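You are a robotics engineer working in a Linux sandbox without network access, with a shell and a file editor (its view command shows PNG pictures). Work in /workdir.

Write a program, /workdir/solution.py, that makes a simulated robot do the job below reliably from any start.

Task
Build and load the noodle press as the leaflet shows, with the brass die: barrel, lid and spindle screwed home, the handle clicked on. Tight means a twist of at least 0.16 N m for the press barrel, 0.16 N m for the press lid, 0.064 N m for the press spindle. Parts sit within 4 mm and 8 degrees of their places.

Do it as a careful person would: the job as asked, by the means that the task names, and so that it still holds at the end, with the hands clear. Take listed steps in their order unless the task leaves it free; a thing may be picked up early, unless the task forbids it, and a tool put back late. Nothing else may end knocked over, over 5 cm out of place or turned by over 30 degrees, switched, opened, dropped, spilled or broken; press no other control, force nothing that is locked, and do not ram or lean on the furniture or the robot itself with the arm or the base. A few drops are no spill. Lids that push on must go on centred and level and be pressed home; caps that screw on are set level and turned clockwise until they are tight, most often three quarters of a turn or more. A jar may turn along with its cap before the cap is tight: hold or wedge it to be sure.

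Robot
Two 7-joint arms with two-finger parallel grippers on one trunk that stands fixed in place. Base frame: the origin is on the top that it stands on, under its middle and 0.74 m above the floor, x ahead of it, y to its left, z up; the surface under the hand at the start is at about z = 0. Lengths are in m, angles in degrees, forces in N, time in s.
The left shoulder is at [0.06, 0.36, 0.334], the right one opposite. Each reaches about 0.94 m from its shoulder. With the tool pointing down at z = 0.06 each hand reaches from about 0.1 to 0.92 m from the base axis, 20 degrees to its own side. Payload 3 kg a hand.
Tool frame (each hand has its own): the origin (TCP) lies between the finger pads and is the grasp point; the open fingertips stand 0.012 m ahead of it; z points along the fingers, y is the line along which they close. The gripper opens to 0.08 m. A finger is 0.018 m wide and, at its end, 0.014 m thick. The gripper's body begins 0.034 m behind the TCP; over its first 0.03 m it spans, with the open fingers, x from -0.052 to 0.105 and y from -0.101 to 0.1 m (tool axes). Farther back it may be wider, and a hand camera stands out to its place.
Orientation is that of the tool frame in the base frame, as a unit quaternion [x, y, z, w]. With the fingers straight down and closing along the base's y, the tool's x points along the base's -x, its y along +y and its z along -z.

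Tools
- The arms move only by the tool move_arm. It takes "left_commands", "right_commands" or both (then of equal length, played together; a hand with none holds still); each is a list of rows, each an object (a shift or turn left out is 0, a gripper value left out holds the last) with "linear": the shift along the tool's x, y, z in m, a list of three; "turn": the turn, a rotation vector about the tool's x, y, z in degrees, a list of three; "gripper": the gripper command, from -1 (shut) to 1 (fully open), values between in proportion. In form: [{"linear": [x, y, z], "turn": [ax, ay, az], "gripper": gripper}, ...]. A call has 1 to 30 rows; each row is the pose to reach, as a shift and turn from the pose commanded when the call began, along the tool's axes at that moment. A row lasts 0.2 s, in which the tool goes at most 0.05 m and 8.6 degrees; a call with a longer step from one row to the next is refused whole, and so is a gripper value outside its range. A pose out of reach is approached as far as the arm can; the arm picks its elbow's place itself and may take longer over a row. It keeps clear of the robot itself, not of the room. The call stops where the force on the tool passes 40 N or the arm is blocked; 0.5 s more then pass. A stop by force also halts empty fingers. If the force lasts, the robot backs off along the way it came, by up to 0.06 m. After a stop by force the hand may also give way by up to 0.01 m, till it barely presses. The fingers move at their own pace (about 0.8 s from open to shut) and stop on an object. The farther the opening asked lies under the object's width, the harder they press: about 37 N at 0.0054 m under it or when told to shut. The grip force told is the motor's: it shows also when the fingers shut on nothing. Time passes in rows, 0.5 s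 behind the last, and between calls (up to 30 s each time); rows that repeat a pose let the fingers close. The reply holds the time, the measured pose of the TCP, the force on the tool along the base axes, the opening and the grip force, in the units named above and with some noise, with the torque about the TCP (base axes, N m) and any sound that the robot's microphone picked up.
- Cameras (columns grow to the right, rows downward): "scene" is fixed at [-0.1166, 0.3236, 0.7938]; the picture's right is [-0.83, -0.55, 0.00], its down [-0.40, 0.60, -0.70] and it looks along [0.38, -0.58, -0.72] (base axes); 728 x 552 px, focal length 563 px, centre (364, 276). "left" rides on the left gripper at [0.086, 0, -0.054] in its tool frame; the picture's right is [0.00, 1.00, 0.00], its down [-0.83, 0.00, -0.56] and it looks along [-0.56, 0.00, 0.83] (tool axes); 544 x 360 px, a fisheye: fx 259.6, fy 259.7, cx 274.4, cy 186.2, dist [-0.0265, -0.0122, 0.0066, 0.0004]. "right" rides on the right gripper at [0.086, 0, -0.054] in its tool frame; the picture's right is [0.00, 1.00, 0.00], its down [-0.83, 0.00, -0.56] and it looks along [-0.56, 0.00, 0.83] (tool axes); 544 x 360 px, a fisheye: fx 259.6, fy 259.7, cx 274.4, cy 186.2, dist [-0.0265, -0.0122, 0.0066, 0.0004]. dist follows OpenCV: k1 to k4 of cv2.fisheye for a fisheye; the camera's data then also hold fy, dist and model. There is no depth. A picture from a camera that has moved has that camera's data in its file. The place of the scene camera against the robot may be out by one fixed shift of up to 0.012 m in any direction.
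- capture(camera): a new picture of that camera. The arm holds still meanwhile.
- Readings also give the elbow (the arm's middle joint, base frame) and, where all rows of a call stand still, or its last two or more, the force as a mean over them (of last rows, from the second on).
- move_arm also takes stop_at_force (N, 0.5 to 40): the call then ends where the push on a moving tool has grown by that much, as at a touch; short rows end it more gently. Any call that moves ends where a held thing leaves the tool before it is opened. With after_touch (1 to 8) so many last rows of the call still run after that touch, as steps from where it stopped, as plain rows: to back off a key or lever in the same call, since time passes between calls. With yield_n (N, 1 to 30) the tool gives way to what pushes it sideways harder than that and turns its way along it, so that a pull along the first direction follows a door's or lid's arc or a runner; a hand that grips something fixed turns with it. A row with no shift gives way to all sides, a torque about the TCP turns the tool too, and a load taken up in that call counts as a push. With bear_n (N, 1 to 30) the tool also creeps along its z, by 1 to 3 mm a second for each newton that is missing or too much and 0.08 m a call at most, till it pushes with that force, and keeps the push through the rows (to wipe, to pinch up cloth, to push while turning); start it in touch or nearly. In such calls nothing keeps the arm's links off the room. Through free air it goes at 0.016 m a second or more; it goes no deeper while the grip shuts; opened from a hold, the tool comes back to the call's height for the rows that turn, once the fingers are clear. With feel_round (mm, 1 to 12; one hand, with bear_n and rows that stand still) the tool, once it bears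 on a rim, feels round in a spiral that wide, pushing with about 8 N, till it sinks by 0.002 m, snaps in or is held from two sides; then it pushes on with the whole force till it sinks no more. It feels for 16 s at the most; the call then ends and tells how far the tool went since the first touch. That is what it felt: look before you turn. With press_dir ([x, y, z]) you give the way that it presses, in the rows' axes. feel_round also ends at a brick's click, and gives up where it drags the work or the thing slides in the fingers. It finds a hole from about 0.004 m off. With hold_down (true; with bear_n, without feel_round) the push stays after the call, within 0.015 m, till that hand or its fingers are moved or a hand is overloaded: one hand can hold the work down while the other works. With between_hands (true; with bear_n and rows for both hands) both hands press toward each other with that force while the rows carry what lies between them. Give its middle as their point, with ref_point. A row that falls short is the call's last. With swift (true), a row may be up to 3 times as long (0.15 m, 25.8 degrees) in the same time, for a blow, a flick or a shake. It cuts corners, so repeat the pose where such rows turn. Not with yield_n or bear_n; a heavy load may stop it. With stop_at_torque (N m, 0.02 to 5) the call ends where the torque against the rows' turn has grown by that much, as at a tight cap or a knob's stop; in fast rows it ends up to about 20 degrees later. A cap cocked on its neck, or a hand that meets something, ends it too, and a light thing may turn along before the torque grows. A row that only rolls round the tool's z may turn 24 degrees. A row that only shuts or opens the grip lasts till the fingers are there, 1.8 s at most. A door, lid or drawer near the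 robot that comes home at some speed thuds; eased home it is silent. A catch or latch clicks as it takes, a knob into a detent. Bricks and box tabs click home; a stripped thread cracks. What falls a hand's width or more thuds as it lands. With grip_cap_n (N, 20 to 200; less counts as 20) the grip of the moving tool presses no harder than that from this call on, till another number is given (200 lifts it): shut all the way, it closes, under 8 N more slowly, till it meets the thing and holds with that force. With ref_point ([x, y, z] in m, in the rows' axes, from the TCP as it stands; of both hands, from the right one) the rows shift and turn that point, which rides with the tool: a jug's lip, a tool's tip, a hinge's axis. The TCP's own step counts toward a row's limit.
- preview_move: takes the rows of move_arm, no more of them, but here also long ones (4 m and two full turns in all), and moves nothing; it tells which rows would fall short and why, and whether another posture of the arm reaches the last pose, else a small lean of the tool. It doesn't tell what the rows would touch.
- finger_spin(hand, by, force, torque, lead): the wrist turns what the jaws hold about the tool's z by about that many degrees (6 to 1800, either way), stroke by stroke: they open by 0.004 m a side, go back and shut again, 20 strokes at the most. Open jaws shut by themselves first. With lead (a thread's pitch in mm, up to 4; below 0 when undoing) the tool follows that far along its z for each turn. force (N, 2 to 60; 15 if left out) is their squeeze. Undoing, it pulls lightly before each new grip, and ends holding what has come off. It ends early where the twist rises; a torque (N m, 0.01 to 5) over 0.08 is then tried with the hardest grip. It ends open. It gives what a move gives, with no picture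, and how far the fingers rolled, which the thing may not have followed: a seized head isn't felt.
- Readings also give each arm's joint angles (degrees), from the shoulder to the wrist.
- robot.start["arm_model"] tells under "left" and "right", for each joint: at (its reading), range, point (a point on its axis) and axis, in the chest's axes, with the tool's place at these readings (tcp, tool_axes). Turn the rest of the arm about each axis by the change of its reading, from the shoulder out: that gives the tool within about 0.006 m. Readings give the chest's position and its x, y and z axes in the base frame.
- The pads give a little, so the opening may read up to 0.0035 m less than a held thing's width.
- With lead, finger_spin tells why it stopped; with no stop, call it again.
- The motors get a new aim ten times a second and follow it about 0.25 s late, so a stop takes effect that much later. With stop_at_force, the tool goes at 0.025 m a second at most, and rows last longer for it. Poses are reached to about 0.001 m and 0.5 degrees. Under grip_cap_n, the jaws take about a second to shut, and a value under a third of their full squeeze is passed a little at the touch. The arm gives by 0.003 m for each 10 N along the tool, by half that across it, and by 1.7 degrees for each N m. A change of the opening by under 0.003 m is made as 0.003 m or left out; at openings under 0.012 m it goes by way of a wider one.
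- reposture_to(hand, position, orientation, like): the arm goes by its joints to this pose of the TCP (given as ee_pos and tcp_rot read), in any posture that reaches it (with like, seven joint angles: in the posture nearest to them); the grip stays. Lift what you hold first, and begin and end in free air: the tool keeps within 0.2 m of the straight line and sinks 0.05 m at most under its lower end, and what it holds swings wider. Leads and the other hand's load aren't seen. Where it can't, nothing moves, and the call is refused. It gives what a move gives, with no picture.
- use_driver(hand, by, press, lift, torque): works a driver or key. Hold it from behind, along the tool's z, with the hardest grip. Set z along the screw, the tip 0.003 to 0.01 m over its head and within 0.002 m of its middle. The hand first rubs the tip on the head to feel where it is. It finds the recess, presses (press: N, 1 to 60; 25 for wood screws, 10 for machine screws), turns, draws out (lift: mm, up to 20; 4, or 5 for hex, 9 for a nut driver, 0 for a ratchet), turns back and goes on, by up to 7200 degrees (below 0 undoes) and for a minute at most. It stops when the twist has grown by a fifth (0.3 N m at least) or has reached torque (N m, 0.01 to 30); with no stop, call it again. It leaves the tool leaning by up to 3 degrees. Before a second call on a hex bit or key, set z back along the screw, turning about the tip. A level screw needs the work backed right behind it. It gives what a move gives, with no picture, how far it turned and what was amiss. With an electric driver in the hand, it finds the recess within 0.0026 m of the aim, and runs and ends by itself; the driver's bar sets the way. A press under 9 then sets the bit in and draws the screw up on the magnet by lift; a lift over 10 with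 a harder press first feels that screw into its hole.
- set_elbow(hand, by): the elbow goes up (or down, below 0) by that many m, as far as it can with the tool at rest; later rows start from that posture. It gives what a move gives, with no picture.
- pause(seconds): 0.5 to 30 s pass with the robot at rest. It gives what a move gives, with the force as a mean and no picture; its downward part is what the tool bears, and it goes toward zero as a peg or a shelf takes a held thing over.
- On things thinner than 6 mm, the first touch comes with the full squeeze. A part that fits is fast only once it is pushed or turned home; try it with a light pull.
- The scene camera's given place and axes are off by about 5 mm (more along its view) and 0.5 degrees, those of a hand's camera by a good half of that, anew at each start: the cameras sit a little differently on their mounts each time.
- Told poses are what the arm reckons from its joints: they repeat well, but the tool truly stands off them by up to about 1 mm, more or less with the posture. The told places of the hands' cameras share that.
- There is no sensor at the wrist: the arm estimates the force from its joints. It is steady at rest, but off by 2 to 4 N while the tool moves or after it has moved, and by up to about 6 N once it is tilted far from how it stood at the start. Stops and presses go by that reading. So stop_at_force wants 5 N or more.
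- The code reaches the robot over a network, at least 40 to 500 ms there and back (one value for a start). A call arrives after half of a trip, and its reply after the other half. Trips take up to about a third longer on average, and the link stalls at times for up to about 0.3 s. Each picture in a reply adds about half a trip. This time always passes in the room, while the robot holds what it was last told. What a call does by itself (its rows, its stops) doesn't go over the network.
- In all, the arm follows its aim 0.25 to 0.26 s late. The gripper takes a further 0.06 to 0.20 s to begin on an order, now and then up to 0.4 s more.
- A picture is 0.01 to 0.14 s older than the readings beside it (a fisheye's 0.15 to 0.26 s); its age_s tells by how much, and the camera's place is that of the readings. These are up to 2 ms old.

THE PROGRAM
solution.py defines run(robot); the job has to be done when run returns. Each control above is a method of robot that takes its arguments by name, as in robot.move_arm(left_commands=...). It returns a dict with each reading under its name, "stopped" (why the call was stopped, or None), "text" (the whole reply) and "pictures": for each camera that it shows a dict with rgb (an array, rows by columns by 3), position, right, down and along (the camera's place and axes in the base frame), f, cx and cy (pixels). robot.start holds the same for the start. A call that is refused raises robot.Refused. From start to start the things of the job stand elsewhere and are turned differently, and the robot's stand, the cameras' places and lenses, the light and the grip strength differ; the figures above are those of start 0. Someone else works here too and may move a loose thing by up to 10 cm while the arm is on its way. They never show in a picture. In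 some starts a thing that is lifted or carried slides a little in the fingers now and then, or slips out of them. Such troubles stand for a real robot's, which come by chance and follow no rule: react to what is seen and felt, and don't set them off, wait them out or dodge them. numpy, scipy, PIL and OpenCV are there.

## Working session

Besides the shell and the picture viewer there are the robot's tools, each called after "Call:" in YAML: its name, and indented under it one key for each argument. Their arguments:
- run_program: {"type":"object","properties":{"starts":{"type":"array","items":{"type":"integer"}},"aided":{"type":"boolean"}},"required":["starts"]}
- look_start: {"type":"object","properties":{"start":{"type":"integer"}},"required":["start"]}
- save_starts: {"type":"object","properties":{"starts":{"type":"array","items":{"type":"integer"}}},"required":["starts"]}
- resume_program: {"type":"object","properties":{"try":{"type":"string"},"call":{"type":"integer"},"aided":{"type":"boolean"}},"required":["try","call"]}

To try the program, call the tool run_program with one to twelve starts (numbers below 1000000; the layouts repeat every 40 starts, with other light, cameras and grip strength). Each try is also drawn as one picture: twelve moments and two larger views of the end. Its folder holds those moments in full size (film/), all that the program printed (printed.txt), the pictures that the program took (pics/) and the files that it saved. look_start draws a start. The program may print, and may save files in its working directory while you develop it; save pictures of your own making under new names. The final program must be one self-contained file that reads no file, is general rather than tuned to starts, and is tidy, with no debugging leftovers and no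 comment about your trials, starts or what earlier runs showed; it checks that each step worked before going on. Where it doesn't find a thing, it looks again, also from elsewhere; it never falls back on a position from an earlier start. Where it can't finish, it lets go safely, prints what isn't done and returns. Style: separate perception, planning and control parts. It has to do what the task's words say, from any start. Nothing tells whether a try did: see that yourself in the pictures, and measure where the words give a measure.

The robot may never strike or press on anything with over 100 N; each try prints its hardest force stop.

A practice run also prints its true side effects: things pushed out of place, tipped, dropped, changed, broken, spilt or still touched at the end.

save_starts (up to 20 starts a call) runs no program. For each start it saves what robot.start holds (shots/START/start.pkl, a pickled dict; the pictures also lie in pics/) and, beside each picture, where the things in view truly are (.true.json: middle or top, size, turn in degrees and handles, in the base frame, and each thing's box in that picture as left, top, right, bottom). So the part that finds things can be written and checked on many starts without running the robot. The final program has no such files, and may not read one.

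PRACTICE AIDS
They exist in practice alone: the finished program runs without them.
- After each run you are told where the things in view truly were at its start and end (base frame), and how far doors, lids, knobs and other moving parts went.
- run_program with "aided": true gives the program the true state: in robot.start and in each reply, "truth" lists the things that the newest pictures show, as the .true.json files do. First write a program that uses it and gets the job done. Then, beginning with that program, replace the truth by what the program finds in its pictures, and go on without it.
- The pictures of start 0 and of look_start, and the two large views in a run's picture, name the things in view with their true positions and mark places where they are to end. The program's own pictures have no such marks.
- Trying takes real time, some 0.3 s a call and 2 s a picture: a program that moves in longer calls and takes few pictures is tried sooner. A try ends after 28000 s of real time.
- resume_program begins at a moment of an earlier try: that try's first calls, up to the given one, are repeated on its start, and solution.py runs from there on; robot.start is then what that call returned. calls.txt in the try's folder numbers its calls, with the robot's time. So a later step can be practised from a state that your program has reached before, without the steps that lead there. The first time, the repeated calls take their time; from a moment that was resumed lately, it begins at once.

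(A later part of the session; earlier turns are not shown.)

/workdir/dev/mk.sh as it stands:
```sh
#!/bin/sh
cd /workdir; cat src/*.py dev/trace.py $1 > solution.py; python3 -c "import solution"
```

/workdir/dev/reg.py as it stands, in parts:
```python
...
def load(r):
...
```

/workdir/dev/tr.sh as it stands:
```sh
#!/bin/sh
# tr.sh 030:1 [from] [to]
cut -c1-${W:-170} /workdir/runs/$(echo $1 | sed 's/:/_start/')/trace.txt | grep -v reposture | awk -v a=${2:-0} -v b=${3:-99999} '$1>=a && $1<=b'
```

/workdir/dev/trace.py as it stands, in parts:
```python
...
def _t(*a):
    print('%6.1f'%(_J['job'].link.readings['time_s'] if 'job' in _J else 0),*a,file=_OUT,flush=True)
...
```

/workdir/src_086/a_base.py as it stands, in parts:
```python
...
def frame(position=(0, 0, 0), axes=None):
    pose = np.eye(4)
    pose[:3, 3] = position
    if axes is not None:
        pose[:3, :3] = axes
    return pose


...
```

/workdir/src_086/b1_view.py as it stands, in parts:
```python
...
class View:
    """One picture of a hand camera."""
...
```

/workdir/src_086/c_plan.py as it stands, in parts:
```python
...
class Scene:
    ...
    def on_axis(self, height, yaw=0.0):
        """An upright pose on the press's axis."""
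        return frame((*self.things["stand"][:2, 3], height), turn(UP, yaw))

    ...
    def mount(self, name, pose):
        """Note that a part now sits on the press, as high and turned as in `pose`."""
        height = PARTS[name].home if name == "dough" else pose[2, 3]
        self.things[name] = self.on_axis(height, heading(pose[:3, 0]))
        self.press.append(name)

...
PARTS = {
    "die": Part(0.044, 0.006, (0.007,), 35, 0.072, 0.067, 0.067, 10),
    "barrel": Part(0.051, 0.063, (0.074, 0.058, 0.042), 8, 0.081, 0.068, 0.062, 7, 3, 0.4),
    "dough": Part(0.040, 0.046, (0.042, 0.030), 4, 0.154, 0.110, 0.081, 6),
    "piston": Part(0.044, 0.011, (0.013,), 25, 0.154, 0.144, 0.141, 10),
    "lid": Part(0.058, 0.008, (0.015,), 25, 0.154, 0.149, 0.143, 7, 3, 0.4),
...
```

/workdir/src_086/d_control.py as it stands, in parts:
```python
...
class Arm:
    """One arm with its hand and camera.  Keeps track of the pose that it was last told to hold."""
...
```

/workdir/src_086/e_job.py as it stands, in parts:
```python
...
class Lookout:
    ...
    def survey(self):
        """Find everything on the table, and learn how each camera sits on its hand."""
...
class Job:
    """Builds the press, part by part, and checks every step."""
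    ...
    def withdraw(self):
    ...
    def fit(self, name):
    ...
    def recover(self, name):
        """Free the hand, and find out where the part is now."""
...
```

View /workdir/v/a.png

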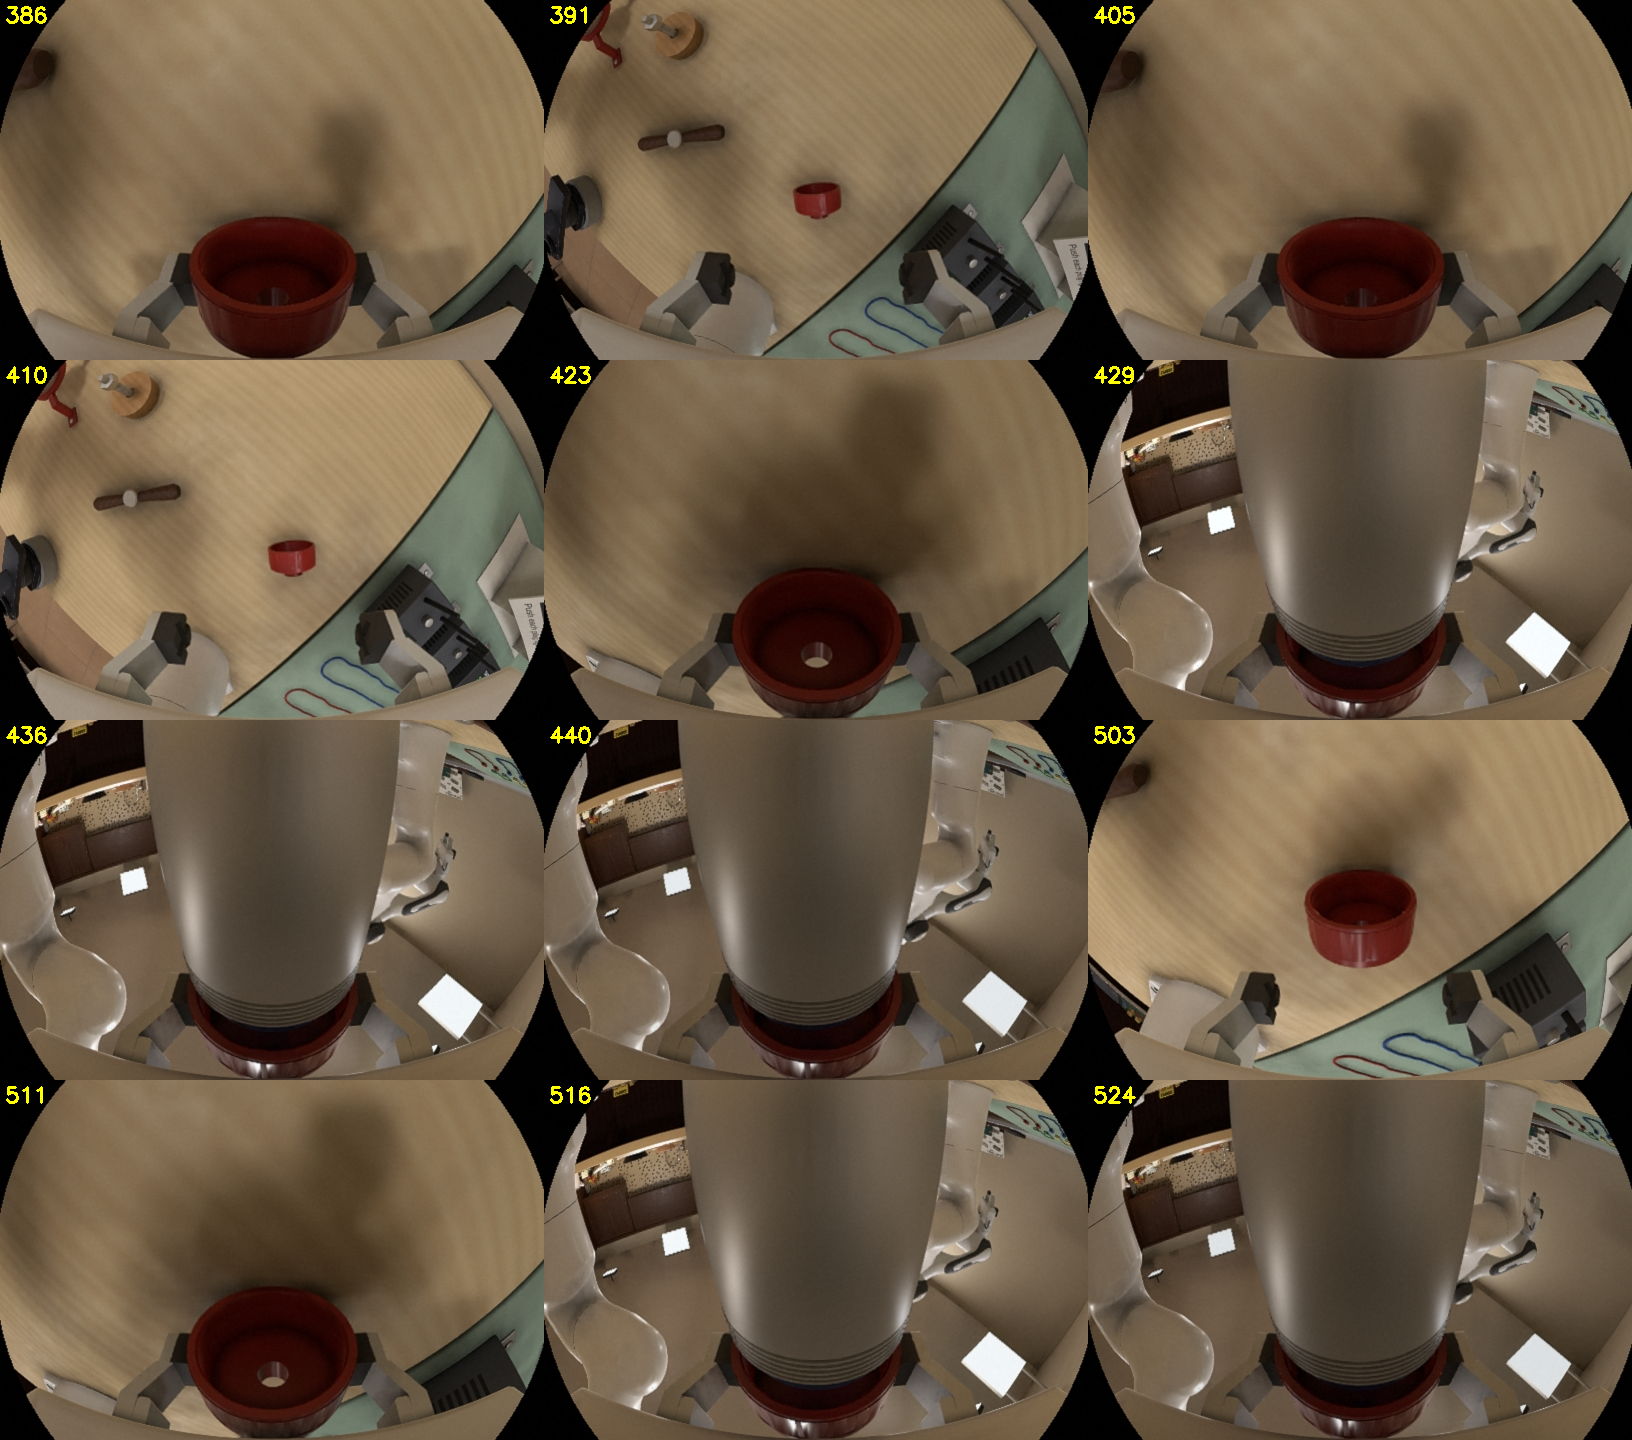

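```bash
cd /workdir && cat runs/086_start207/pics/423_left.json; ls runs/086_start207/pics | head -50 | tr '\n' ' '; echo; sed -n 1,130p src/b1_view.py
```

```text
{"position": [0.3845, -0.3019, 0.0824], "right": [0.7257, -0.6881, -0.0032], "down": [-0.5669, -0.6007, 0.5637], "along": [-0.3898, -0.4072, -0.8259], "f": 259.6, "cx": 274.4, "cy": 186.2, "fy": 259.7, "dist": [-0.0265, -0.0122, 0.0066, 0.0004], "model": "fisheye", "age_s": 0.195}000_left.json 000_left.png 000_right.json 000_right.png 000_scene.json 000_scene.png 013_left.json 013_left.png 016_left.json 016_left.png 020_left.json 020_left.png 023_left.json 023_left.png 033_right.json 033_right.png 036_right.json 036_right.png 040_right.json 040_right.png 043_right.json 043_right.png 048_right.json 048_right.png 052_right.json 052_right.png 055_right.json 055_right.png 059_right.json 059_right.png 062_right.json 062_right.png 073_left.json 073_left.png 077_left.json 077_left.png 080_left.json 080_left.png 084_left.json 084_left.png 087_left.json 087_left.png 097_right.json 097_right.png 107_right.json 107_right.png 111_right.json 111_right.png 128_right.json 128_right.png 

# =============================================================================================
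# Perception
# =============================================================================================

# A colour is a stretch of the plane of tints (see View.tint): its two ends and its half width.
COLOURS = {
    "wood": ((-0.035, 0.07), (0.025, -0.05), 0.05),
    "red": ((0.35, 0.22), (1.15, 0.10), 0.20),
    "blue": ((-0.30, 0.50), (-0.65, 0.85), 0.16),
    "brass": ((0.12, -0.42), (0.18, -0.95), 0.12),
    "steel": ((-0.05, 0.11), (-0.13, 0.26), 0.055),
    "cream": ((-0.045, 0.065), (-0.065, 0.11), 0.035),
    "walnut": ((0.08, 0.16), (0.26, -0.12), 0.07),
    "beech": ((0.085, -0.04), (0.16, -0.23), 0.045),
}
SHADE_CAST = np.array([-0.075, 0.14], np.float32)


def likeness(tint, colour):
    """From 0 to 1, how well these tints suit the named colour."""
    start, end, width = (np.array(value, np.float32) for value in COLOURS[colour])
    offset, span = tint - start, end - start
    along = np.clip(offset @ span / (span @ span), 0, 1)
    miss = np.linalg.norm(offset - along[..., None] * span, axis=-1)
    return np.clip(2 - 1.5 * miss / width, 0, 1)


class Eye:
    """What has been learnt about one hand camera: its true mounting, and its colour cast."""

    def __init__(self):
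        self.mount = np.eye(4)
        self.wood = np.zeros(2, np.float32)


class View:
    """One picture of a hand camera."""

    def __init__(self, picture, eye, tool, gap):
        axes = np.stack([picture["right"], picture["down"], picture["along"]], axis=1)
        self.told = frame(picture["position"], Rotation.from_matrix(axes).as_matrix())
        self.eye, self.tool, self.gap = eye, tool, gap
        self.focal = np.array([picture["f"], picture["fy"]])
        self.centre = np.array([picture["cx"], picture["cy"]])
        self.lens = np.append(picture["dist"][::-1], 1.0)
        rgb = cv2.GaussianBlur(picture["rgb"].astype(np.float32), (0, 0), 0.7)
        self.chroma = np.log((rgb[..., ::2] + 6) / (rgb[..., 1:2] + 6))
        self.light = np.log(rgb.mean(axis=2) + 6)
        tone = np.log(rgb + 25)
        self.tone = np.dstack([tone.mean(axis=2), 2.5 * (tone[..., ::2] - tone[..., 1:2])])
        rows, columns = np.indices(self.light.shape)
        self.field = np.float32(np.hypot(columns - self.centre[0], rows - self.centre[1])
                                < 0.99 * self.focal[0])
        self.free = self.field * (1 - self.hand_mask())

    @property
    def camera(self):
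        return self.told @ self.eye.mount

    @cached_property
    def shine(self):
        """Log brightness, measured from that of the table's wood."""
        wood = (np.linalg.norm(self.chroma - self.eye.wood, axis=2) < 0.05) & (self.free > 0)
        return self.light - np.median(self.light[wood] if wood.any() else self.light)

    @cached_property
    def tint(self):
        """Log red/green and log blue/green, measured from the table's wood to take out the
        camera's colour cast, and without the warm cast that things have in the shade."""
        return self.chroma - self.eye.wood - np.clip(self.shine, -0.4, 0.4)[..., None] * SHADE_CAST

    def project(self, points, camera=None):
        camera = self.camera if camera is None else camera
        local = (points - camera[:3, 3]) @ camera[:3, :3]
        off_axis = np.hypot(local[..., :1], local[..., 1:2]) + 1e-12
        angle = np.minimum(np.arctan2(off_axis, local[..., 2:]), 1.5)
        bent = angle * np.polyval(self.lens, angle ** 2)
        return self.centre + self.focal * bent * local[..., :2] / off_axis

    def cover(self, clouds, spare=0):
        """A mask of the pixels that convex bodies, given as clouds of points, take up."""
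        mask = np.zeros(self.chroma.shape[:2], np.uint8)
        for cloud in clouds:
            hull = cv2.convexHull(self.project(cloud).round().astype(np.int32))
            cv2.fillConvexPoly(mask, hull, 1)
        return cv2.dilate(mask, np.ones((2 * spare + 1,) * 2, np.uint8))

    def hand_mask(self):
        bodies = [apply(self.tool, body) for body in finger_bodies(self.gap)]
        bodies += [apply(self.tool, box_points((-0.02, 0.021), (y, y + 0.02), (-0.033, -0.05)))
                   for y in np.arange(-0.1, 0.09, 0.02)]
        return self.cover(bodies, spare=3)

    def visible(self, points, pixels):
        """For each point, which of a row of pixels show it or its surroundings, not the hand."""
        local = apply(np.linalg.inv(self.tool), points)
        in_front = (local[:, :1] > 0.012) & (local[:, 2:] > -0.03)
        return np.where(in_front, sample(self.field, pixels), sample(self.free, pixels))


def sample(image, pixels):
    """The image's values at an array of pixel positions; 0 outside it."""
    grid = pixels.reshape(-1, pixels.shape[-2], 2).astype(np.float32)
    values = cv2.remap(image, grid, None, cv2.INTER_LINEAR)
    return values.reshape(pixels.shape[:-1] + image.shape[2:])


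def outline(cones, viewpoint):
    """Points on the rims and flanks of cones as seen from a viewpoint, and the way they run."""
    points, tangents, rims = [], [], set()
    for cone in cones:
        axis, first, second = cone.cross_axes()
        start, end = np.array(cone.start), np.array(cone.end)
        for middle, radius in ((cone.start, cone.start_radius), (cone.end, cone.end_radius)):
            if radius < 0.001 or (middle, radius) in rims:
                continue
            rims.add((middle, radius))
            phi = np.linspace(0, 2 * np.pi, max(12, int(radius * 2000)), endpoint=False)[:, None]
            spokes = np.cos(phi) * first + np.sin(phi) * second
            points.append(middle + radius * spokes)
            tangents.append(np.cross(axis, spokes))
        length, along = np.linalg.norm(end - start), (viewpoint - start) @ axis
        outward = viewpoint - start - along * axis
        radius = cone.start_radius + (cone.end_radius - cone.start_radius) * along / length
        if length > 0.005 and np.linalg.norm(outward) > abs(radius):
            spread = np.degrees(np.arccos(radius / np.linalg.norm(outward)))
            shares = np.linspace(0, 1, int(length / 0.003) + 2)[1:-1, None]
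            for spoke in (turn(axis, way * spread) @ unit(outward) for way in (1, -1)):
                foot, head = start + cone.start_radius * spoke, end + cone.end_radius * spoke
```

```bash
cd /workdir && cat src/b2_find.py; cat dev/trace.py
```

```text
def bodies(cones):
    return [cone.surface(rings=2, around=20) for cone in cones]


def grown(mask, pixels):
    return cv2.dilate(mask, np.ones((2 * int(pixels) + 1,) * 2, np.uint8)) > 0


def share_of(batches, presumed, weight=50):
    """The mean of some batches of values, drawn toward a presumed one if they are few."""
    values = np.concatenate(batches)
    return (values.sum() + presumed * weight) / (len(values) + weight)


def likeness_of(name, pose, views, others):
    """How much of a thing's silhouette has its colour; and how far that colour ends at the
    silhouette and gives way to the bare table."""
    kind, inside, beside, beyond, wood = KINDS[name], [], [], [], []
    mirrors = name == "barrel" and abs(pose[2, 2]) > 0.9   # on end, it shows the table, darkened
    top = apply(pose, surface_of(name))[:, 2].max()
    roofs = [body for body in bodies(others) if body[:, 2].min() > top]
    for view in views:
        shape, roof = view.cover(bodies(cones_of(name, pose))), view.cover(roofs, spare=1)
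        core = view.cover(bodies(cone.placed(pose) for cone in kind.plain or kind.solids))
        if np.any(core * roof):   # go by whatever shows of it
            core = shape * (1 - roof)
        width = 1 + 0.004 * view.focal[0] / distance(view.camera, pose)
        edge, near, far = (grown(shape, 2 + step * width) for step in range(3))
        seen = view.free > 0
        bare = seen & (view.cover(bodies(others), spare=2) == 0)
        within = seen & ~grown(1 - core, 1)
        dark = np.clip(-4 * view.shine[within] - 0.4, 0, 1)
        inside.append(np.maximum(likeness(view.tint[within], kind.colour), mirrors * dark))
        close, distant = (view.tint[bare & band] for band in (near & ~edge, far & ~near))
        beside.append(likeness(close, kind.colour))
        beyond.append(likeness(distant, kind.colour))
        wood.append(likeness(distant, "wood"))
    spill = max(share_of(beside, 0.2) - share_of(beyond, 0.2), 0)
    return share_of(inside, 0.0, 10), share_of(wood, 0.8) * (1 - spill)


def facing(views, point, count=4):
    """The nearest few of the views that have this point in sight."""
    return sorted((view for view in views if sample(view.free, view.project(point[None]))[0]),
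                  key=lambda view: np.linalg.norm(view.camera[:3, 3] - point))[:count]


def hub_likeness(pose, view):
    """How well the handle's hub suits this pose: by its outline, and by its flat ends, which
    shine evenly but for the dark socket in the lower one."""
    pose, _ = refine("handle", pose, [view], [0.008 * X, 0.008 * Y])
    pose, merit = refine("hub", pose, [view], [0.001 * X, 0.001 * Y])
    for height, outward in ((0, -1), (23, 1)):
        sight = unit(view.camera[:3, 3] - apply(pose, height / 1000 * UP))
        if outward * sight @ pose[:3, 2] > 0.6:
            face, middle = (sample(view.light, view.project(circle.placed(pose).surface()))
                            for circle in (ring(8.3, height), ring(2.5, height)))
            merit *= np.interp(face.std(), (0.13, 0.25), (1, 0.4))
            merit *= 1 if (np.median(face) - middle.mean() > 0.25) == (height == 0) else 0.7
    return merit


class Chart:
    """Views laid out on level planes over the table, so that they can be searched like maps."""

    CELL = 0.003

    def __init__(self, views, middle=(0.39, 0.0), half=(0.35, 0.75)):
        self.views = views
        self.corner = np.subtract(middle[:2], half)
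        cells = np.indices(np.rint(2 * np.array(half) / self.CELL).astype(int) + 1)
        self.places = self.corner + self.CELL * np.moveaxis(cells, 0, -1)

    def layers(self, colour, height, hidden):
        """For each view: where it sees the colour at this height, where it sees at all, and
        how steeply it looks down."""
        points = np.dstack([self.places, np.full(self.places.shape[:2], height)])
        for view in self.views:
            pixels = view.project(points)
            seen = sample(view.free * (1 - view.cover(bodies(hidden), spare=2)), pixels)
            yield (likeness(sample(view.tint, pixels), colour), seen,
                   unit(view.camera[:3, 3] - points)[..., 2])

    def mosaic(self, colour, height, hidden):
        """Where the colour shows at this height, going by the steepest views, and where any
        view sees at all."""
        total = weight = 0
        for like, seen, steep in self.layers(colour, height, hidden):
            total, weight = total + like * seen * steep ** 8, weight + seen * steep ** 8
        known = np.minimum(weight / 0.02, 1).astype(np.float32)
        return (total / (weight + 1e-6) * known).astype(np.float32), known

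    @cached_property
    def openness(self):
        """How much of the table around each place is bare wood."""
        wood, known = (ndimage.uniform_filter(each, 41) for each in self.mosaic("wood", 0.0, ()))
        return (wood + 0.02) / (known + 0.04)

    def sections(self, name, pose, heights):
        """The signed distance from a thing's solids, on small level grids around the origin."""
        ticks = np.arange(-38, 39) * self.CELL
        points = np.stack(np.meshgrid(ticks, ticks, heights, indexing="ij"), -1)
        return np.min([cone.clearance(points) for cone in cones_of(name, pose)], axis=0)

    def candidates(self, name, rest, hidden, count=4):
        """The likeliest poses of a thing that rests on the table at the angle `rest`."""
        kind, pose = KINDS[name], resting(name, rest)
        heights = np.arange(0.001, 0.1, 0.003)
        sections = self.sections(name, pose, heights)
        areas = np.sum(sections < 0, axis=(0, 1))
        like, known = self.mosaic(kind.colour, heights[areas > 0.93 * areas.max()][-1], hidden)

        def share(mask):
            hits, seen = (cv2.filter2D(each, -1, mask / mask.sum(), borderType=cv2.BORDER_CONSTANT)
                          for each in (like, known))
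            return hits / (seen + 0.1)

        yaws = np.arange(0, (kind.period or 1) if rest % 180 == 0 else 180, 10)
        plans = [ndimage.rotate(sections.min(axis=2), yaw, reshape=False, order=1, cval=1.0)
                 for yaw in yaws]
        scores = np.array([share(plan < 0) - share(np.abs(plan - 0.009) < 0.005) for plan in plans])
        scores *= np.minimum(0.4 + 1.5 * self.openness, 1)
        best, score = np.argmax(scores, axis=0), np.max(scores, axis=0)
        peaks = np.argwhere((score == ndimage.maximum_filter(score, 13))
                            & (score > max(0.15, 0.5 * score.max())))
        peaks = sorted(map(tuple, peaks), key=lambda cell: -score[cell])[:count]
        return [resting(name, rest, yaws[best[cell]] + flip, self.places[cell])
                for cell in peaks for flip in ((0,) if rest % 180 == 0 else (0, 180))]


class Clutter:
    """Whatever else stands on the table, as the distance from it.

    Its footprint is where no view sees wood, apart from the known things and their shadows.  It
    is taken to be no taller than it is wide, and to slope away as a propped-up leaflet does.
    """

    CELL = 0.006
    TALLEST = 0.28

    def __init__(self, chart, known):
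        self.chart, self.known = chart, known
        wood = sightings = 0
        for like, seen, _ in chart.layers("wood", 0.0, [cone.padded(0.01) for cone in known]):
            wood = np.maximum(wood, ndimage.uniform_filter(like * seen, 3))
            sightings = sightings + seen
        footprint = ndimage.binary_opening((wood < 0.5) & (sightings > 0.9), np.ones((3, 3)))
        footprint = ndimage.binary_closing(footprint, np.ones((3, 3)))[::2, ::2]
        labels, _ = ndimage.label(footprint)
        widths = np.sqrt(np.bincount(labels.ravel()))[labels] * self.CELL
        depths = np.zeros(footprint.shape)
        for row in range(1, len(depths)):
            depths[row] = (depths[row - 1] + self.CELL) * footprint[row]
        slope = 1.8 * ndimage.maximum_filter1d(depths, 9, axis=1)
        self.heights = np.minimum(np.minimum(slope, widths), self.TALLEST) * footprint
        levels = np.arange(0, self.TALLEST + 0.08, self.CELL)
        self.field = ndimage.distance_transform_edt(levels >= self.heights[..., None]) * self.CELL
        self.corner = np.append(chart.corner, 0.0)
        self.wood = ndimage.uniform_filter(wood, 9)[::2, ::2]
        self.widths = widths * footprint

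    def without(self, cones):
        """The clutter that is left when something in it has been recognised."""
        return Clutter(self.chart, self.known + cones)

    def under(self, points, layer):
        cells = (points - self.corner) / self.CELL
        return ndimage.map_coordinates(layer, cells[:, :2].T, order=0)

    def bare(self, points):
        """Which of these points lie over wood that was in plain sight."""
        return self.under(points, self.wood) > 0.7

    def bulky(self, points):
        """Which of these points lie in something far bigger than any part."""
        return self.under(points, self.widths) > 0.13

    def clearance(self, points):
        cells = np.moveaxis((points - self.corner) / self.CELL, -1, 0)
        return ndimage.map_coordinates(self.field, cells, order=1, mode="nearest") - self.CELL / 2


@dataclass
class Sighting:
    """A pose, and the shares of: the outline that lies on edges, the silhouette that has the right
    colour, and the surroundings that show only the table."""
    pose: np.ndarray
    support: float = 0.0
    fill: float = 1.0
    free: float = 1.0
    odds: float = 1.0

    @property
    def score(self):
        return self.odds * self.support * self.fill * self.free ** 2


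CARRIERS = {"dough": ("saucer", 0.004), "spindle": ("block", 0.006)}


def wood_tone(views):
    """The chroma that most of the table has in these views."""
    points = box_points(np.linspace(0.15, 0.5, 30), np.linspace(-0.6, 0.5, 80), (0,))
    pixels = [view.project(points) for view in views]
    return np.median(np.vstack([sample(view.chroma, each)[sample(view.free, each) > 0.99]
                                for view, each in zip(views, pixels)]), axis=0)


class Finder:
    """Finds the things of the job in views, given what the scene already holds."""

    def __init__(self, scene):
        self.scene = scene

    def others(self, name, near=None):
        """The solids of the other things, or only of those that stand near a place."""
        cones = self.scene.cones(other for other in self.scene.things if other != name)
        return [cone for cone in cones
                if near is None or np.linalg.norm((cone.start - near)[:2]) < 0.15]

    def settle(self, name, pose, views, reach=0.008):
        """Fit a thing that rests near `pose`, sliding and turning it where it lies."""
        middle = middle_of(name, pose)
        views = facing(views, middle)
        if not views:
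            return Sighting(pose)
        swing = 9 if abs(pose[2, 2]) < 0.9 or KINDS[name].period else 0
        swing = 30 if name == "spindle" and pose[2, 2] > 0.9 else swing
        turns, pivot = [swing * UP] * (swing > 0), middle
        if propped(name, pose):
            turns.append(8 * pose[:3, 0])
            pivot = min(apply(pose, surface_of(name)), key=lambda point: point[2])
        pose, support = refine(name, pose, views, [reach * X, reach * Y], turns, pivot,
                               self.others(name, middle))
        return Sighting(pose, support, *likeness_of(name, pose, views, self.others(name)))

    def find(self, name, chart, expected=None):
        """The best sighting of a thing anywhere on the chart, however it lies."""
        kind = KINDS[name]
        hidden = self.scene.cones(other for other in self.scene.things
                                  if other != name and kind.colour in KINDS[other].colours)
        guesses = [(pose, 1.0 if rest == kind.rests[0] else 0.85)
                   for rest in kind.rests for pose in chart.candidates(name, rest, hidden)]
        carrier, height = CARRIERS.get(name, (None, 0))
        if carrier in self.scene.things:
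            seat = frame(self.scene.things[carrier][:3, 3] + height * UP)
            guesses = [(shifted(pose, height * UP * (distance(pose, seat) < 0.05)), 0.8 * odds)
                       for pose, odds in guesses] + [(seat, 1.1)]
        if expected is not None:
            guesses.append((expected, 1.1))
        sightings = [self.weigh(name, self.settle(name, pose, chart.views), odds)
                     for pose, odds in guesses]
        if name == "barrel":
            sightings += self.comb(name, sightings, chart.views)
        if name == "spindle":
            sightings += self.prop_up(name, sightings, chart.views)
        best = max(sightings, key=lambda sighting: sighting.score, default=Sighting(np.eye(4)))
        if name == "handle" and best.score > kind.faintest:
            return self.roll(best, chart.views)
        rivals = [best, replace(self.settle(name, best.pose, chart.views, 0.004), odds=best.odds)]
        if 180 in kind.rests and abs(best.pose[2, 2]) > 0.9:
            flipped = on_table(name, best.pose[:3, :3] @ turn(X, 180), middle_of(name, best.pose))
            rivals.append(replace(self.settle(name, flipped, chart.views), odds=0.85 * best.odds))
        return max(rivals, key=lambda sighting: sighting.score)

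    def comb(self, name, sightings, views):
        """Colour misleads on a shiny part: around doubtful sightings, try it at every heading."""
        places = []
        for sighting in sorted(sightings, key=lambda sighting: -sighting.score):
            place = middle_of(name, sighting.pose)
            if not 0.05 < sighting.score < 0.3:
                break
            if all(np.linalg.norm((place - other)[:2]) > 0.015 for other in places):
                places.append(place)
        poses = [resting(name, KINDS[name].rests[0], yaw, place)
                 for place in places[:3] for yaw in range(0, 360, 18)]
        return [self.weigh(name, self.settle(name, pose, views, 0.015), 1.0) for pose in poses]

    def prop_up(self, name, sightings, views):
        """Where a long part seems to lie against something, try it with either end up on that."""
        poses = [resting(name, rest, heading(sighting.pose[:3, 0]), middle_of(name, sighting.pose))
                 for sighting in sightings if abs(sighting.pose[2, 2]) < 0.1
                 for rest in (60, 74, 106)]
        fits = [self.weigh(name, self.settle(name, pose, views, 0.015), 0.8) for pose in poses
                if clearance_from(self.others(name), apply(pose, surface_of(name))) < 0.008]
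        return [fit for fit in fits if fit.score > 2 * KINDS[name].least]

    def roll(self, sighting, views):
        """The handle's grips look the same however it is rolled about them; go by its hub."""
        axes, place = sighting.pose[:3, :3], middle_of("handle", sighting.pose)
        poses = [on_table("handle", axes @ turn(X, angle), place) for angle in range(0, 360, 90)]
        pose = max(poses, key=lambda pose: (1 + 0.1 * pose[2, 2]) * sum(
            hub_likeness(pose, view) for view in facing(views, place, 2)))
        return replace(self.settle("handle", pose, views, 0.004), odds=sighting.odds)

    def weigh(self, name, sighting, odds):
        """Lower the odds of a sighting at the table's outskirts, where something else stands, and
        where it may be a lookalike because the table is not known to have been bare there."""
        pose, clutter = sighting.pose, self.scene.clutter
        foot = foot_of(name, pose)
        spine = apply(pose, np.linspace(0.1 * UP, 0.9 * UP, 7) * KINDS[name].height)
        carrier = CARRIERS.get(name, (None,))[0] if name == "dough" or pose[2, 2] > 0.9 else None
        others = self.scene.cones(self.scene.things.keys() - {name, carrier})
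        if foot[0, 0] > 0.64 or abs(foot[0, 1]) > 0.67:
            odds *= 0.4
        if (clearance_from(self.scene.fixed + others, spine) < -0.003
                or clutter and clutter.bulky(foot)):
            odds *= 0.15
        bare = clutter and clutter.clearance(foot) > 0
        if not bare and odds * sighting.score < KINDS[name].lookalike:
            odds *= 0.05
        return replace(sighting, odds=odds)

    def gripped(self, name, pose, view):
        """Fit a part that the fingers have just closed on; it still rests where it did."""
        across = unit(np.cross(view.tool[:3, 1], UP))
        return Sighting(*refine(name, pose, [view], [0.005 * across],
                                others=self.others(name, pose[:3, 3])))

    def slide(self, name, in_hand, before, now):
        """A part's pose in the tool's frame in a later view; it may have slid and swung between
        the pads since the view `before`, which shows it at `in_hand`."""
        def moved(values):
            return frame((0.01 * values[0], 0, 0.01 * values[1]), turn(Y, 14 * values[2])) @ in_hand

        later, back = copy(before), before.tool @ np.linalg.inv(now.tool)
        later.tone, later.tint = now.tone, now.tint
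        others = self.others(name, before.tool[:3, 3]) + [
            cone.placed(back) for cone in self.others(name, now.tool[:3, 3])]
        mirrors = KINDS[name].colour == "steel"
        earlier, edges = (Edges(view, name, before.tool @ in_hand, reach, others, not mirrors)
                          for view, reach in ((before, 2.5), (later, 40)))
        edges.offsets -= earlier.offsets[:, :1]
        edges.weights *= np.sqrt(earlier.weights[:, :1])
        near, far = (align([edges], lambda values: edges.shifts(before.tool @ moved(values)),
                           np.zeros(3), reluctance) for reluctance in (None, 0.15))
        values, support = far if far[1] > 1.25 * near[1] else near
        return Sighting(moved(values), support)

    def hanging(self, name, pose, view):
        """Fit the angle at which a long part hangs from the fingers."""
        _, closing, _, tcp = view.tool[:3].T
        turns = [4 * closing, 2 * np.cross(closing, UP)]
        return Sighting(*refine(name, pose, [view], [], turns, tcp))

    def on_press(self, name, pose, views):
        """Fit a part that sits on the press: how high and how it is turned, and from several
        views also how far off centre and tilted."""
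        below = self.scene.cones(other for other in self.scene.press if other != name)
        several = len(views) > 1
        shifts = [0.008 * UP] + [0.006 * X, 0.006 * Y] * several
        turns = [30 * UP] if KINDS[name].period else [8 * X, 8 * Y] * several
        pose, support = refine(name, pose, views, shifts, turns, others=below)
        return Sighting(pose, support, likeness_of(name, pose, views, below)[0])

    def leaning(self, name, view):
        """Fit the tilt of a tall part whose foot sits on the press."""
        below = self.scene.cones(other for other in self.scene.press if other != name)
        return Sighting(*refine(name, self.scene.things[name], [view], [0.004 * UP], [8 * X, 8 * Y],
                                others=below))

    def loaded(self, view):
        """Whether the barrel's mouth shows pale dough, not the dark glow of the die."""
        mouth = ring(15, 1000 * KINDS["barrel"].height).placed(self.scene.things["barrel"])
        tint = view.tint[view.cover(bodies([mouth])) > 0]
        return np.maximum(likeness(tint, "cream"), likeness(tint, "steel")).mean() > 0.4


# ---- development trace (not part of the final program) ----
import pickle, time, functools, traceback
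_NAMES={'brass vermicelli die':'die','rice dough roll':'dough','press piston':'piston','press barrel':'barrel','press lid':'lid','press spindle':'spindle','press handle':'handle','dough saucer':'saucer','spindle block':'block'}
_LOG=[]; _TRUE={}; _OUT=open('trace.txt','w'); _J={}
def _t(*a):
    print('%6.1f'%(_J['job'].link.readings['time_s'] if 'job' in _J else 0),*a,file=_OUT,flush=True)
def _r(v,k=1000,n=1): return np.round(np.asarray(v,float)*k,n).tolist()
def _err(name,pose):
    t=_TRUE.get(name)
    if t is None: return '(not in view)'
    return 'err %s tilt %.0f/%s'%(_r(middle_of(name,pose)-t['centre']),tilt_of(pose),t['tilt'])+(' yaw %.0f/%s'%(heading(pose[:3,0]),t['yaw']) if name in('handle','spindle') else '')
_call=Link.call
def _call2(self,tool,**kw):
    q0=self.readings.get(kw.get('hand','')+'_joint angles'); t0=self.readings['time_s']
    try: r=_call(self,tool,**kw)
    except Trouble as e:
        _t('   REFUSED',str(e)[:150],_r(q0 or [],1,0),_r(kw.get('like',[]),1,0),_r(kw.get('position',[]),1,2)); raise
    if tool=='capture':
        _TRUE.clear()
        for t in r.get('truth') or []:
            if t['name'] in _NAMES: _TRUE[_NAMES[t['name']]]=t
        a=next(a for a in _J['job'].arms if a.name==kw['camera']); p=dict(r['pictures'][a.name]); rgb=p.pop('rgb')
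        st=[f.name for f in traceback.extract_stack() if f.name in('sweep','calibrate','search','search_press','confirm','close_on','seating','at_home','askew','click_on')]
        _LOG.append(dict(tag=(st[-1] if st else '?')+' '+_J.get('name',''),arm=a.name,pic=p,png=cv2.imencode('.png',rgb)[1],truth=r.get('truth'),tool=a.pose,gap=a.gap,joints=a.joints,
                         mount=a.eye.mount.copy(),wood=a.eye.wood.copy(),things={k:v.copy() for k,v in _J['job'].scene.things.items()},mounted=list(_J['job'].scene.press),in_hand=a.grasp and a.grasp.in_hand.copy(),t=self.readings['time_s']))
    elif r.get('stopped') and kw.get('stop_at_force')==12:
        a=next(a for a in _J['job'].arms if a.name+'_commands' in kw); _t('   TOUCH',r['stopped'][:150],_r(a.pose[:3,3]),_r(a.reading('force'),1),_r(a.reading('moment'),1,2),_r(a.joints,1,0))
    elif (r.get('stopped') and 'as was asked' not in r['stopped']) or r.get('heard') or tool=='finger_spin':
        _t('  ',tool,(r.get('stopped') or '')[:(200 if 'feel_round' in kw else 75)],r.get('heard') or '',r.get('fingers rolled',''))
    elif tool=='set_elbow': _t('   elbow',_r(q0,1,0),'->',_r(r[kw['hand']+'_joint angles'],1,0))
    elif tool=='reposture_to': _t('   reposture',kw['hand'],_r(kw['position'],1,2),'from',_r(q0,1,0),'to',_r(kw['like'],1,0),'got',_r(r[kw['hand']+'_joint angles'],1,0),'%.1fs'%(r['time_s']-t0)) if abs(kw['position'][1])<.9 and abs(q0[2]+90)+abs(q0[1]+30)>3 else None
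    elif tool=='preview_move' and 'fall short' in r['text']: _t('   preview',r['text'][:330].replace('\n',' '))
    return r
Link.call=_call2
def _wrap(cls,fn,before=None,after=None):
    f=getattr(cls,fn)
    def g(self,*a,**k):
        if before: before(self,*a,**k)
        t0=time.process_time(); r=f(self,*a,**k); _J['cpu']=time.process_time()-t0
        if after: after(self,r,*a,**k)
        return r
    setattr(cls,fn,g)
_wrap(Job,'fit',lambda s,n:(_J.update(name=n),_t('FIT',n)))
_wrap(Job,'recover',lambda s,n:_t('RECOVER',n,_r(min(s.arms,key=lambda a:a.parked).pose[:3,3],1,3)))
_wrap(Lookout,'accept',None,lambda s,r,n,x:_t(' see',len(_LOG)-1,n,'%.2f'%x.score,r,_err(n,x.pose)) if _J.get('name') or not r else None)
_wrap(Lookout,'calibrate',None,lambda s,r:_t(' press',_r(s.scene.things['stand'][:3,3]),*[_r(a.eye.mount[:3,3]) for a in s.mover.arms]))
_wrap(Planner,'transfer',None,lambda s,r,n:_t(' plan',n,'NONE') if r is None else _t(' plan',n,r.grasp.arm.name,'press' if r.rest is None else 'table %s tilt %.0f'%(_r(r.goal[:3,3],1,3),tilt_of(r.goal)),'lean %.0f->%.0f'%(180-tilt_of(r.grasp.tool),180-tilt_of(r.goal@np.linalg.inv(r.grasp.in_hand))),'open %.3f cost %.1f cpu %.1f'%(r.grasp.opening,r.grasp.cost,_J['cpu'])))
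def _fit(tag):
    def f(s,r,n,pose,v):
        v=v[0] if isinstance(v,list) else v
        d=np.linalg.inv(v.tool)
        _t(' '+tag,len(_LOG)-1,'%.2f/%.2f'%(r.support,r.fill),'moved',_r((d@r.pose-d@pose)[:3,3]),'%.1f deg'%angle_between(pose,r.pose),_err(n,r.pose),'gap %.4f'%v.gap,'(before %s)'%_err(n,pose) if tag=='hanging' else '')
    return f
_wrap(Finder,'leaning',None,lambda s,r,n,v:_t(' leaning',len(_LOG)-1,'%.2f'%r.support,'%.1f deg'%tilt_of(r.pose),_err(n,r.pose)))
for _n in('gripped','hanging','on_press'): _wrap(Finder,_n,None,_fit(_n))
_wrap(Finder,'slide',None,lambda s,r,n,h,a,b:_t(' slide',len(_LOG)-1,'%.2f'%r.support,_r((r.pose-h)[:3,3]),'%.1f deg'%angle_between(r.pose,h),_err(n,b.tool@r.pose),'(before %s)'%_err(n,b.tool@h)))
_wrap(Finder,'loaded',None,lambda s,r,v:_t(' loaded',r))
_wrap(Planner,'shove',None,lambda s,r,n:_t(' shove',n,r.arm.name,'top' if r.on_top else 'push',_r(r.tool[:3,3]),_r(r.shift),'lean %.0f swing %.0f cpu %.1f'%(180-tilt_of(r.tool),heading(np.cross(r.tool[:3,1],UP))-heading(r.shift),_J['cpu'])))
_wrap(Arm,'feel_round',lambda s,f:_J.update(p0=s.pose[:3,3]),lambda s,r,*a:_t('  round',_r(s.pose[:3,3]-_J['p0']),_r(s.pose[:3,3]),'part z %.4f'%(s.pose@s.grasp.in_hand)[2,3] if s.grasp else '',_r(s.reading('force'),1)))
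_wrap(Mover,'cross',None,lambda s,r,a,g:None if r else _t('  no cross',a.name,_r(a.aim[:3,3],1,2),_r(a.joints,1,0),'->',_r(g[:3,3],1,2),_r(a.kinematics.posture(g),1,0)))
_wrap(Mover,'climb',lambda s,a:_t('  CLIMB',a.name,_r(a.aim[:3,3],1,2)))
_wrap(Arm,'wipe',None,lambda s,r,*a:_t('  wipe',_r(s.pose[:3,3]),_r(s.reading('force'),1)))
_wrap(Arm,'feel',None,lambda s,r,h,f,**k:_t('  feel',r,'to %.4f at'%h,_r(s.pose[:3,3]),'part z %.4f'%(s.pose@s.grasp.in_hand)[2,3] if s.grasp else '',_r(s.reading('force'),1)) if r or f!=12 else None)
_wrap(Arm,'grip_softly',None,lambda s,r,w,q:_t('  soft',s.gap,s.reading('finger_force'),r,q))
_wrap(Arm,'grip',None,lambda s,r,w:_t('  grip',r,s.gap,s.reading('finger_force'),_r(s.pose[:3,3]),_r(s.reading('force'),1)) if not r else None)
_wrap(Arm,'orbit',None,lambda s,r,*a:_t('  orbit',_r((s.pose@s.grasp.in_hand)[:3,3]),_r(s.reading('force'),1)))
_wrap(Arm,'spin',None,lambda s,r,*a:_t('  spin',s.name,r,_r(s.pose[:3,3])))
_Tr=Trouble.__init__
Trouble.__init__=lambda s,m:(_Tr(s,m),_t('TROUBLE',m[:140]))[0]
def run(robot):
    _J['job']=Job(robot)
    try: _J['job'].run()
    finally:
        _t('END'); pickle.dump(_LOG,open('log.pkl','wb'))
```

```bash
cd /workdir && cat > dev/x_pics.py <<'E'

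# dev only: go on from a run of the final build, rebuilding the survey from its pictures (dev/resume.json: run, name, at, short)
def _restore(robot):
    import json,glob
    cfg=json.load(open('/workdir/dev/resume.json')); r='/workdir/runs/'+cfg['run'].replace(':','_start'); k=int(r.split('start')[1])
    st=pickle.load(open('/workdir/shots/%d/start.pkl'%(k%20),'rb'))
    robot.start.setdefault('arm_model',st['arm_model']); robot.start.setdefault('chest position',st['chest position'])
    J=_J['job']=Job(robot); rel={}; files={}
    for a in J.arms:
        p=st['pictures'][a.name]; cam=frame(p['position'],Rotation.from_matrix(np.stack([p['right'],p['down'],p['along']],1)).as_matrix())
        rel[a.name]=np.linalg.inv(cam)@frame(st[a.name+'_ee_pos'],Rotation.from_quat(st[a.name+'_tcp_rot']).as_matrix())
        files[a.name]=sorted(glob.glob(r+'/pics/*_%s.json'%a.name),key=lambda f:int(f.split('/')[-1].split('_')[0]))[1:]
    def view_from(arm,pose):
        f=files[arm.name].pop(0); p=json.load(open(f)); p['rgb']=cv2.imread(f[:-4]+'png')[...,::-1]
        cam=frame(p['position'],Rotation.from_matrix(np.stack([p['right'],p['down'],p['along']],1)).as_matrix())
        for a in J.arms: a.parked=a is not arm
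        return View(p,arm.eye,cam@rel[arm.name],0.08)
    gap=Arm.gap; Arm.gap=0.08
    J.lookout.view_from=view_from; J.lookout.survey(); del J.lookout.view_from; Arm.gap=gap
    for a in J.arms: a.parked=bool(np.abs(a.joints-a.PARKED).max()<12)
    for n in PARTS:
        if n==cfg['name']: break
        J.scene.mount(n,J.scene.on_axis(PARTS[n].home))
    if 'at' in cfg: J.scene.things[cfg['name']][:2,3]=cfg['at']
    return J,cfg
def _body(J,cfg):
    names=list(PARTS)
    try: J.recover(cfg['name'])
    except Trouble: pass
    for n in names[names.index(cfg['name']):][:cfg.get('count',9)]: J.fit(n)
def run(robot):
    J,cfg=_restore(robot); _J['name']=cfg['name']
    try:
        try: _body(J,cfg); print('done')
        except Trouble as t: print('Stopped',t)
        J.withdraw()
    finally:
        _t('END'); pickle.dump(_LOG,open('log.pkl','wb'))
E
echo '{"run":"086:207","name":"lid","at":[0.29,-0.38],"count":1}' > dev/resume.json; dev/mk.sh dev/x_pics.py; ls shots | tr '\n' ' '
```

```text
0 1 10 11 12 13 14 15 16 17 18 19 2 3 4 5 6 7 8 9 
```

Call:
resume_program:
  try: "086_start207"
  call: 333
  aided: true

```text
start 207: the program ran to its end; ended at 914 s after 57 calls; force stops 0; side effects: none; picture: runs/087_start207/film.png
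truly, at the start (base frame, m): brass vermicelli die middle [0.386, 0.185, 0.007], turned 150.0 degrees; rice dough roll middle [0.433, 0.319, 0.034], turned 101.0 degrees; press piston middle [0.46, -0.082, 0.012], turned 78.0 degrees; press barrel middle [0.421, 0.085, 0.027], turned -123.0 degrees; press lid middle [0.182, 0.016, 0.019], turned -143.0 degrees; press spindle middle [0.364, -0.039, 0.056], turned -94.0 degrees; press handle middle [0.246, -0.138, 0.012], turned -47.0 degrees; leaflet middle [0.653, 0.162, 0.133], turned -88.0 degrees; dough saucer middle [0.433, 0.319, 0.007], turned 101.0 degrees; gas knob middle [0.475, 0.63, 0.014], turned -135.0 degrees; steel ribbon die middle [0.26, 0.38, 0.007], turned -90.0 degrees
truly, at the end (base frame, m): press piston middle [0.309, 0.14, 0.153], turned 62.0 degrees; press barrel middle [0.31, 0.14, 0.108], turned 73.0 degrees; press lid middle [0.31, 0.14, 0.162], turned -81.0 degrees; press spindle middle [0.364, -0.039, 0.056], turned -94.0 degrees; press handle middle [0.246, -0.138, 0.012], turned -47.0 degrees
done
```

```bash
cd /workdir && W=170 dev/tr.sh 087:207 | head -60
```

```text
 724.3  press [309.0, 139.5, 0.0] [0.6, 1.8, -4.2] [0.4, 1.5, -3.1]
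 724.3 RECOVER lid [0.304, -0.344, 0.09]
 754.0  see 1 lid 0.45 True err [-1.3, 1.2, -1.0] tilt 90/90
 754.0 FIT lid
 754.0  plan lid left press lean 15->75 open 0.076 cost 2.0 cpu 0.5
 764.0  see 2 lid 0.50 True err [-1.1, -1.6, -1.0] tilt 90/90
 773.1  gripped 3 0.36/1.00 moved [-4.3, 0.0, -1.2] 0.0 deg err [-5.2, -4.9, 0.0] tilt 90/90 gap 0.0582 
 782.9  slide 4 0.52 [-0.2, -0.0, 0.1] 0.1 deg err [-0.2, 0.4, 2.7] tilt 0/0 (before err [-0.1, 0.4, 2.6] tilt 0/0)
 788.0   feel True to 0.1576 at [309.3, 140.2, 166.6] part z 0.1520 [-2.0, 1.2, 0.8]
 843.8    finger_spin   310.0
 844.7    elbow [50.0, 16.0, 14.0, 125.0, -6.0, 39.0, 92.0] -> [50.0, 16.0, 14.0, 125.0, -6.0, 39.0, 92.0]
 844.7   spin right False [310.4, 139.7, 166.9]
 872.2    finger_spin   310.0
 873.1    elbow [43.0, 16.0, 21.0, 125.0, -9.0, 39.0, 45.0] -> [43.0, 16.0, 21.0, 125.0, -9.0, 39.0, 45.0]
 873.1   spin right False [309.8, 139.8, 164.5]
 897.0    finger_spin the twist at the wrist rose to the torque asked for  89.0
 898.2    elbow [24.0, 20.0, 40.0, 125.0, -20.0, 41.0, -73.0] -> [39.0, 17.0, 24.0, 125.0, -11.0, 40.0, -79.0]
 898.2   spin right True [309.8, 140.2, 164.5]
 900.9  on_press 5 0.60/0.84 moved [0.0, -0.0, -0.3] 0.0 deg err [-1.0, -0.5, -0.2] tilt 0/0 gap 0.0736 
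 913.7 END
```

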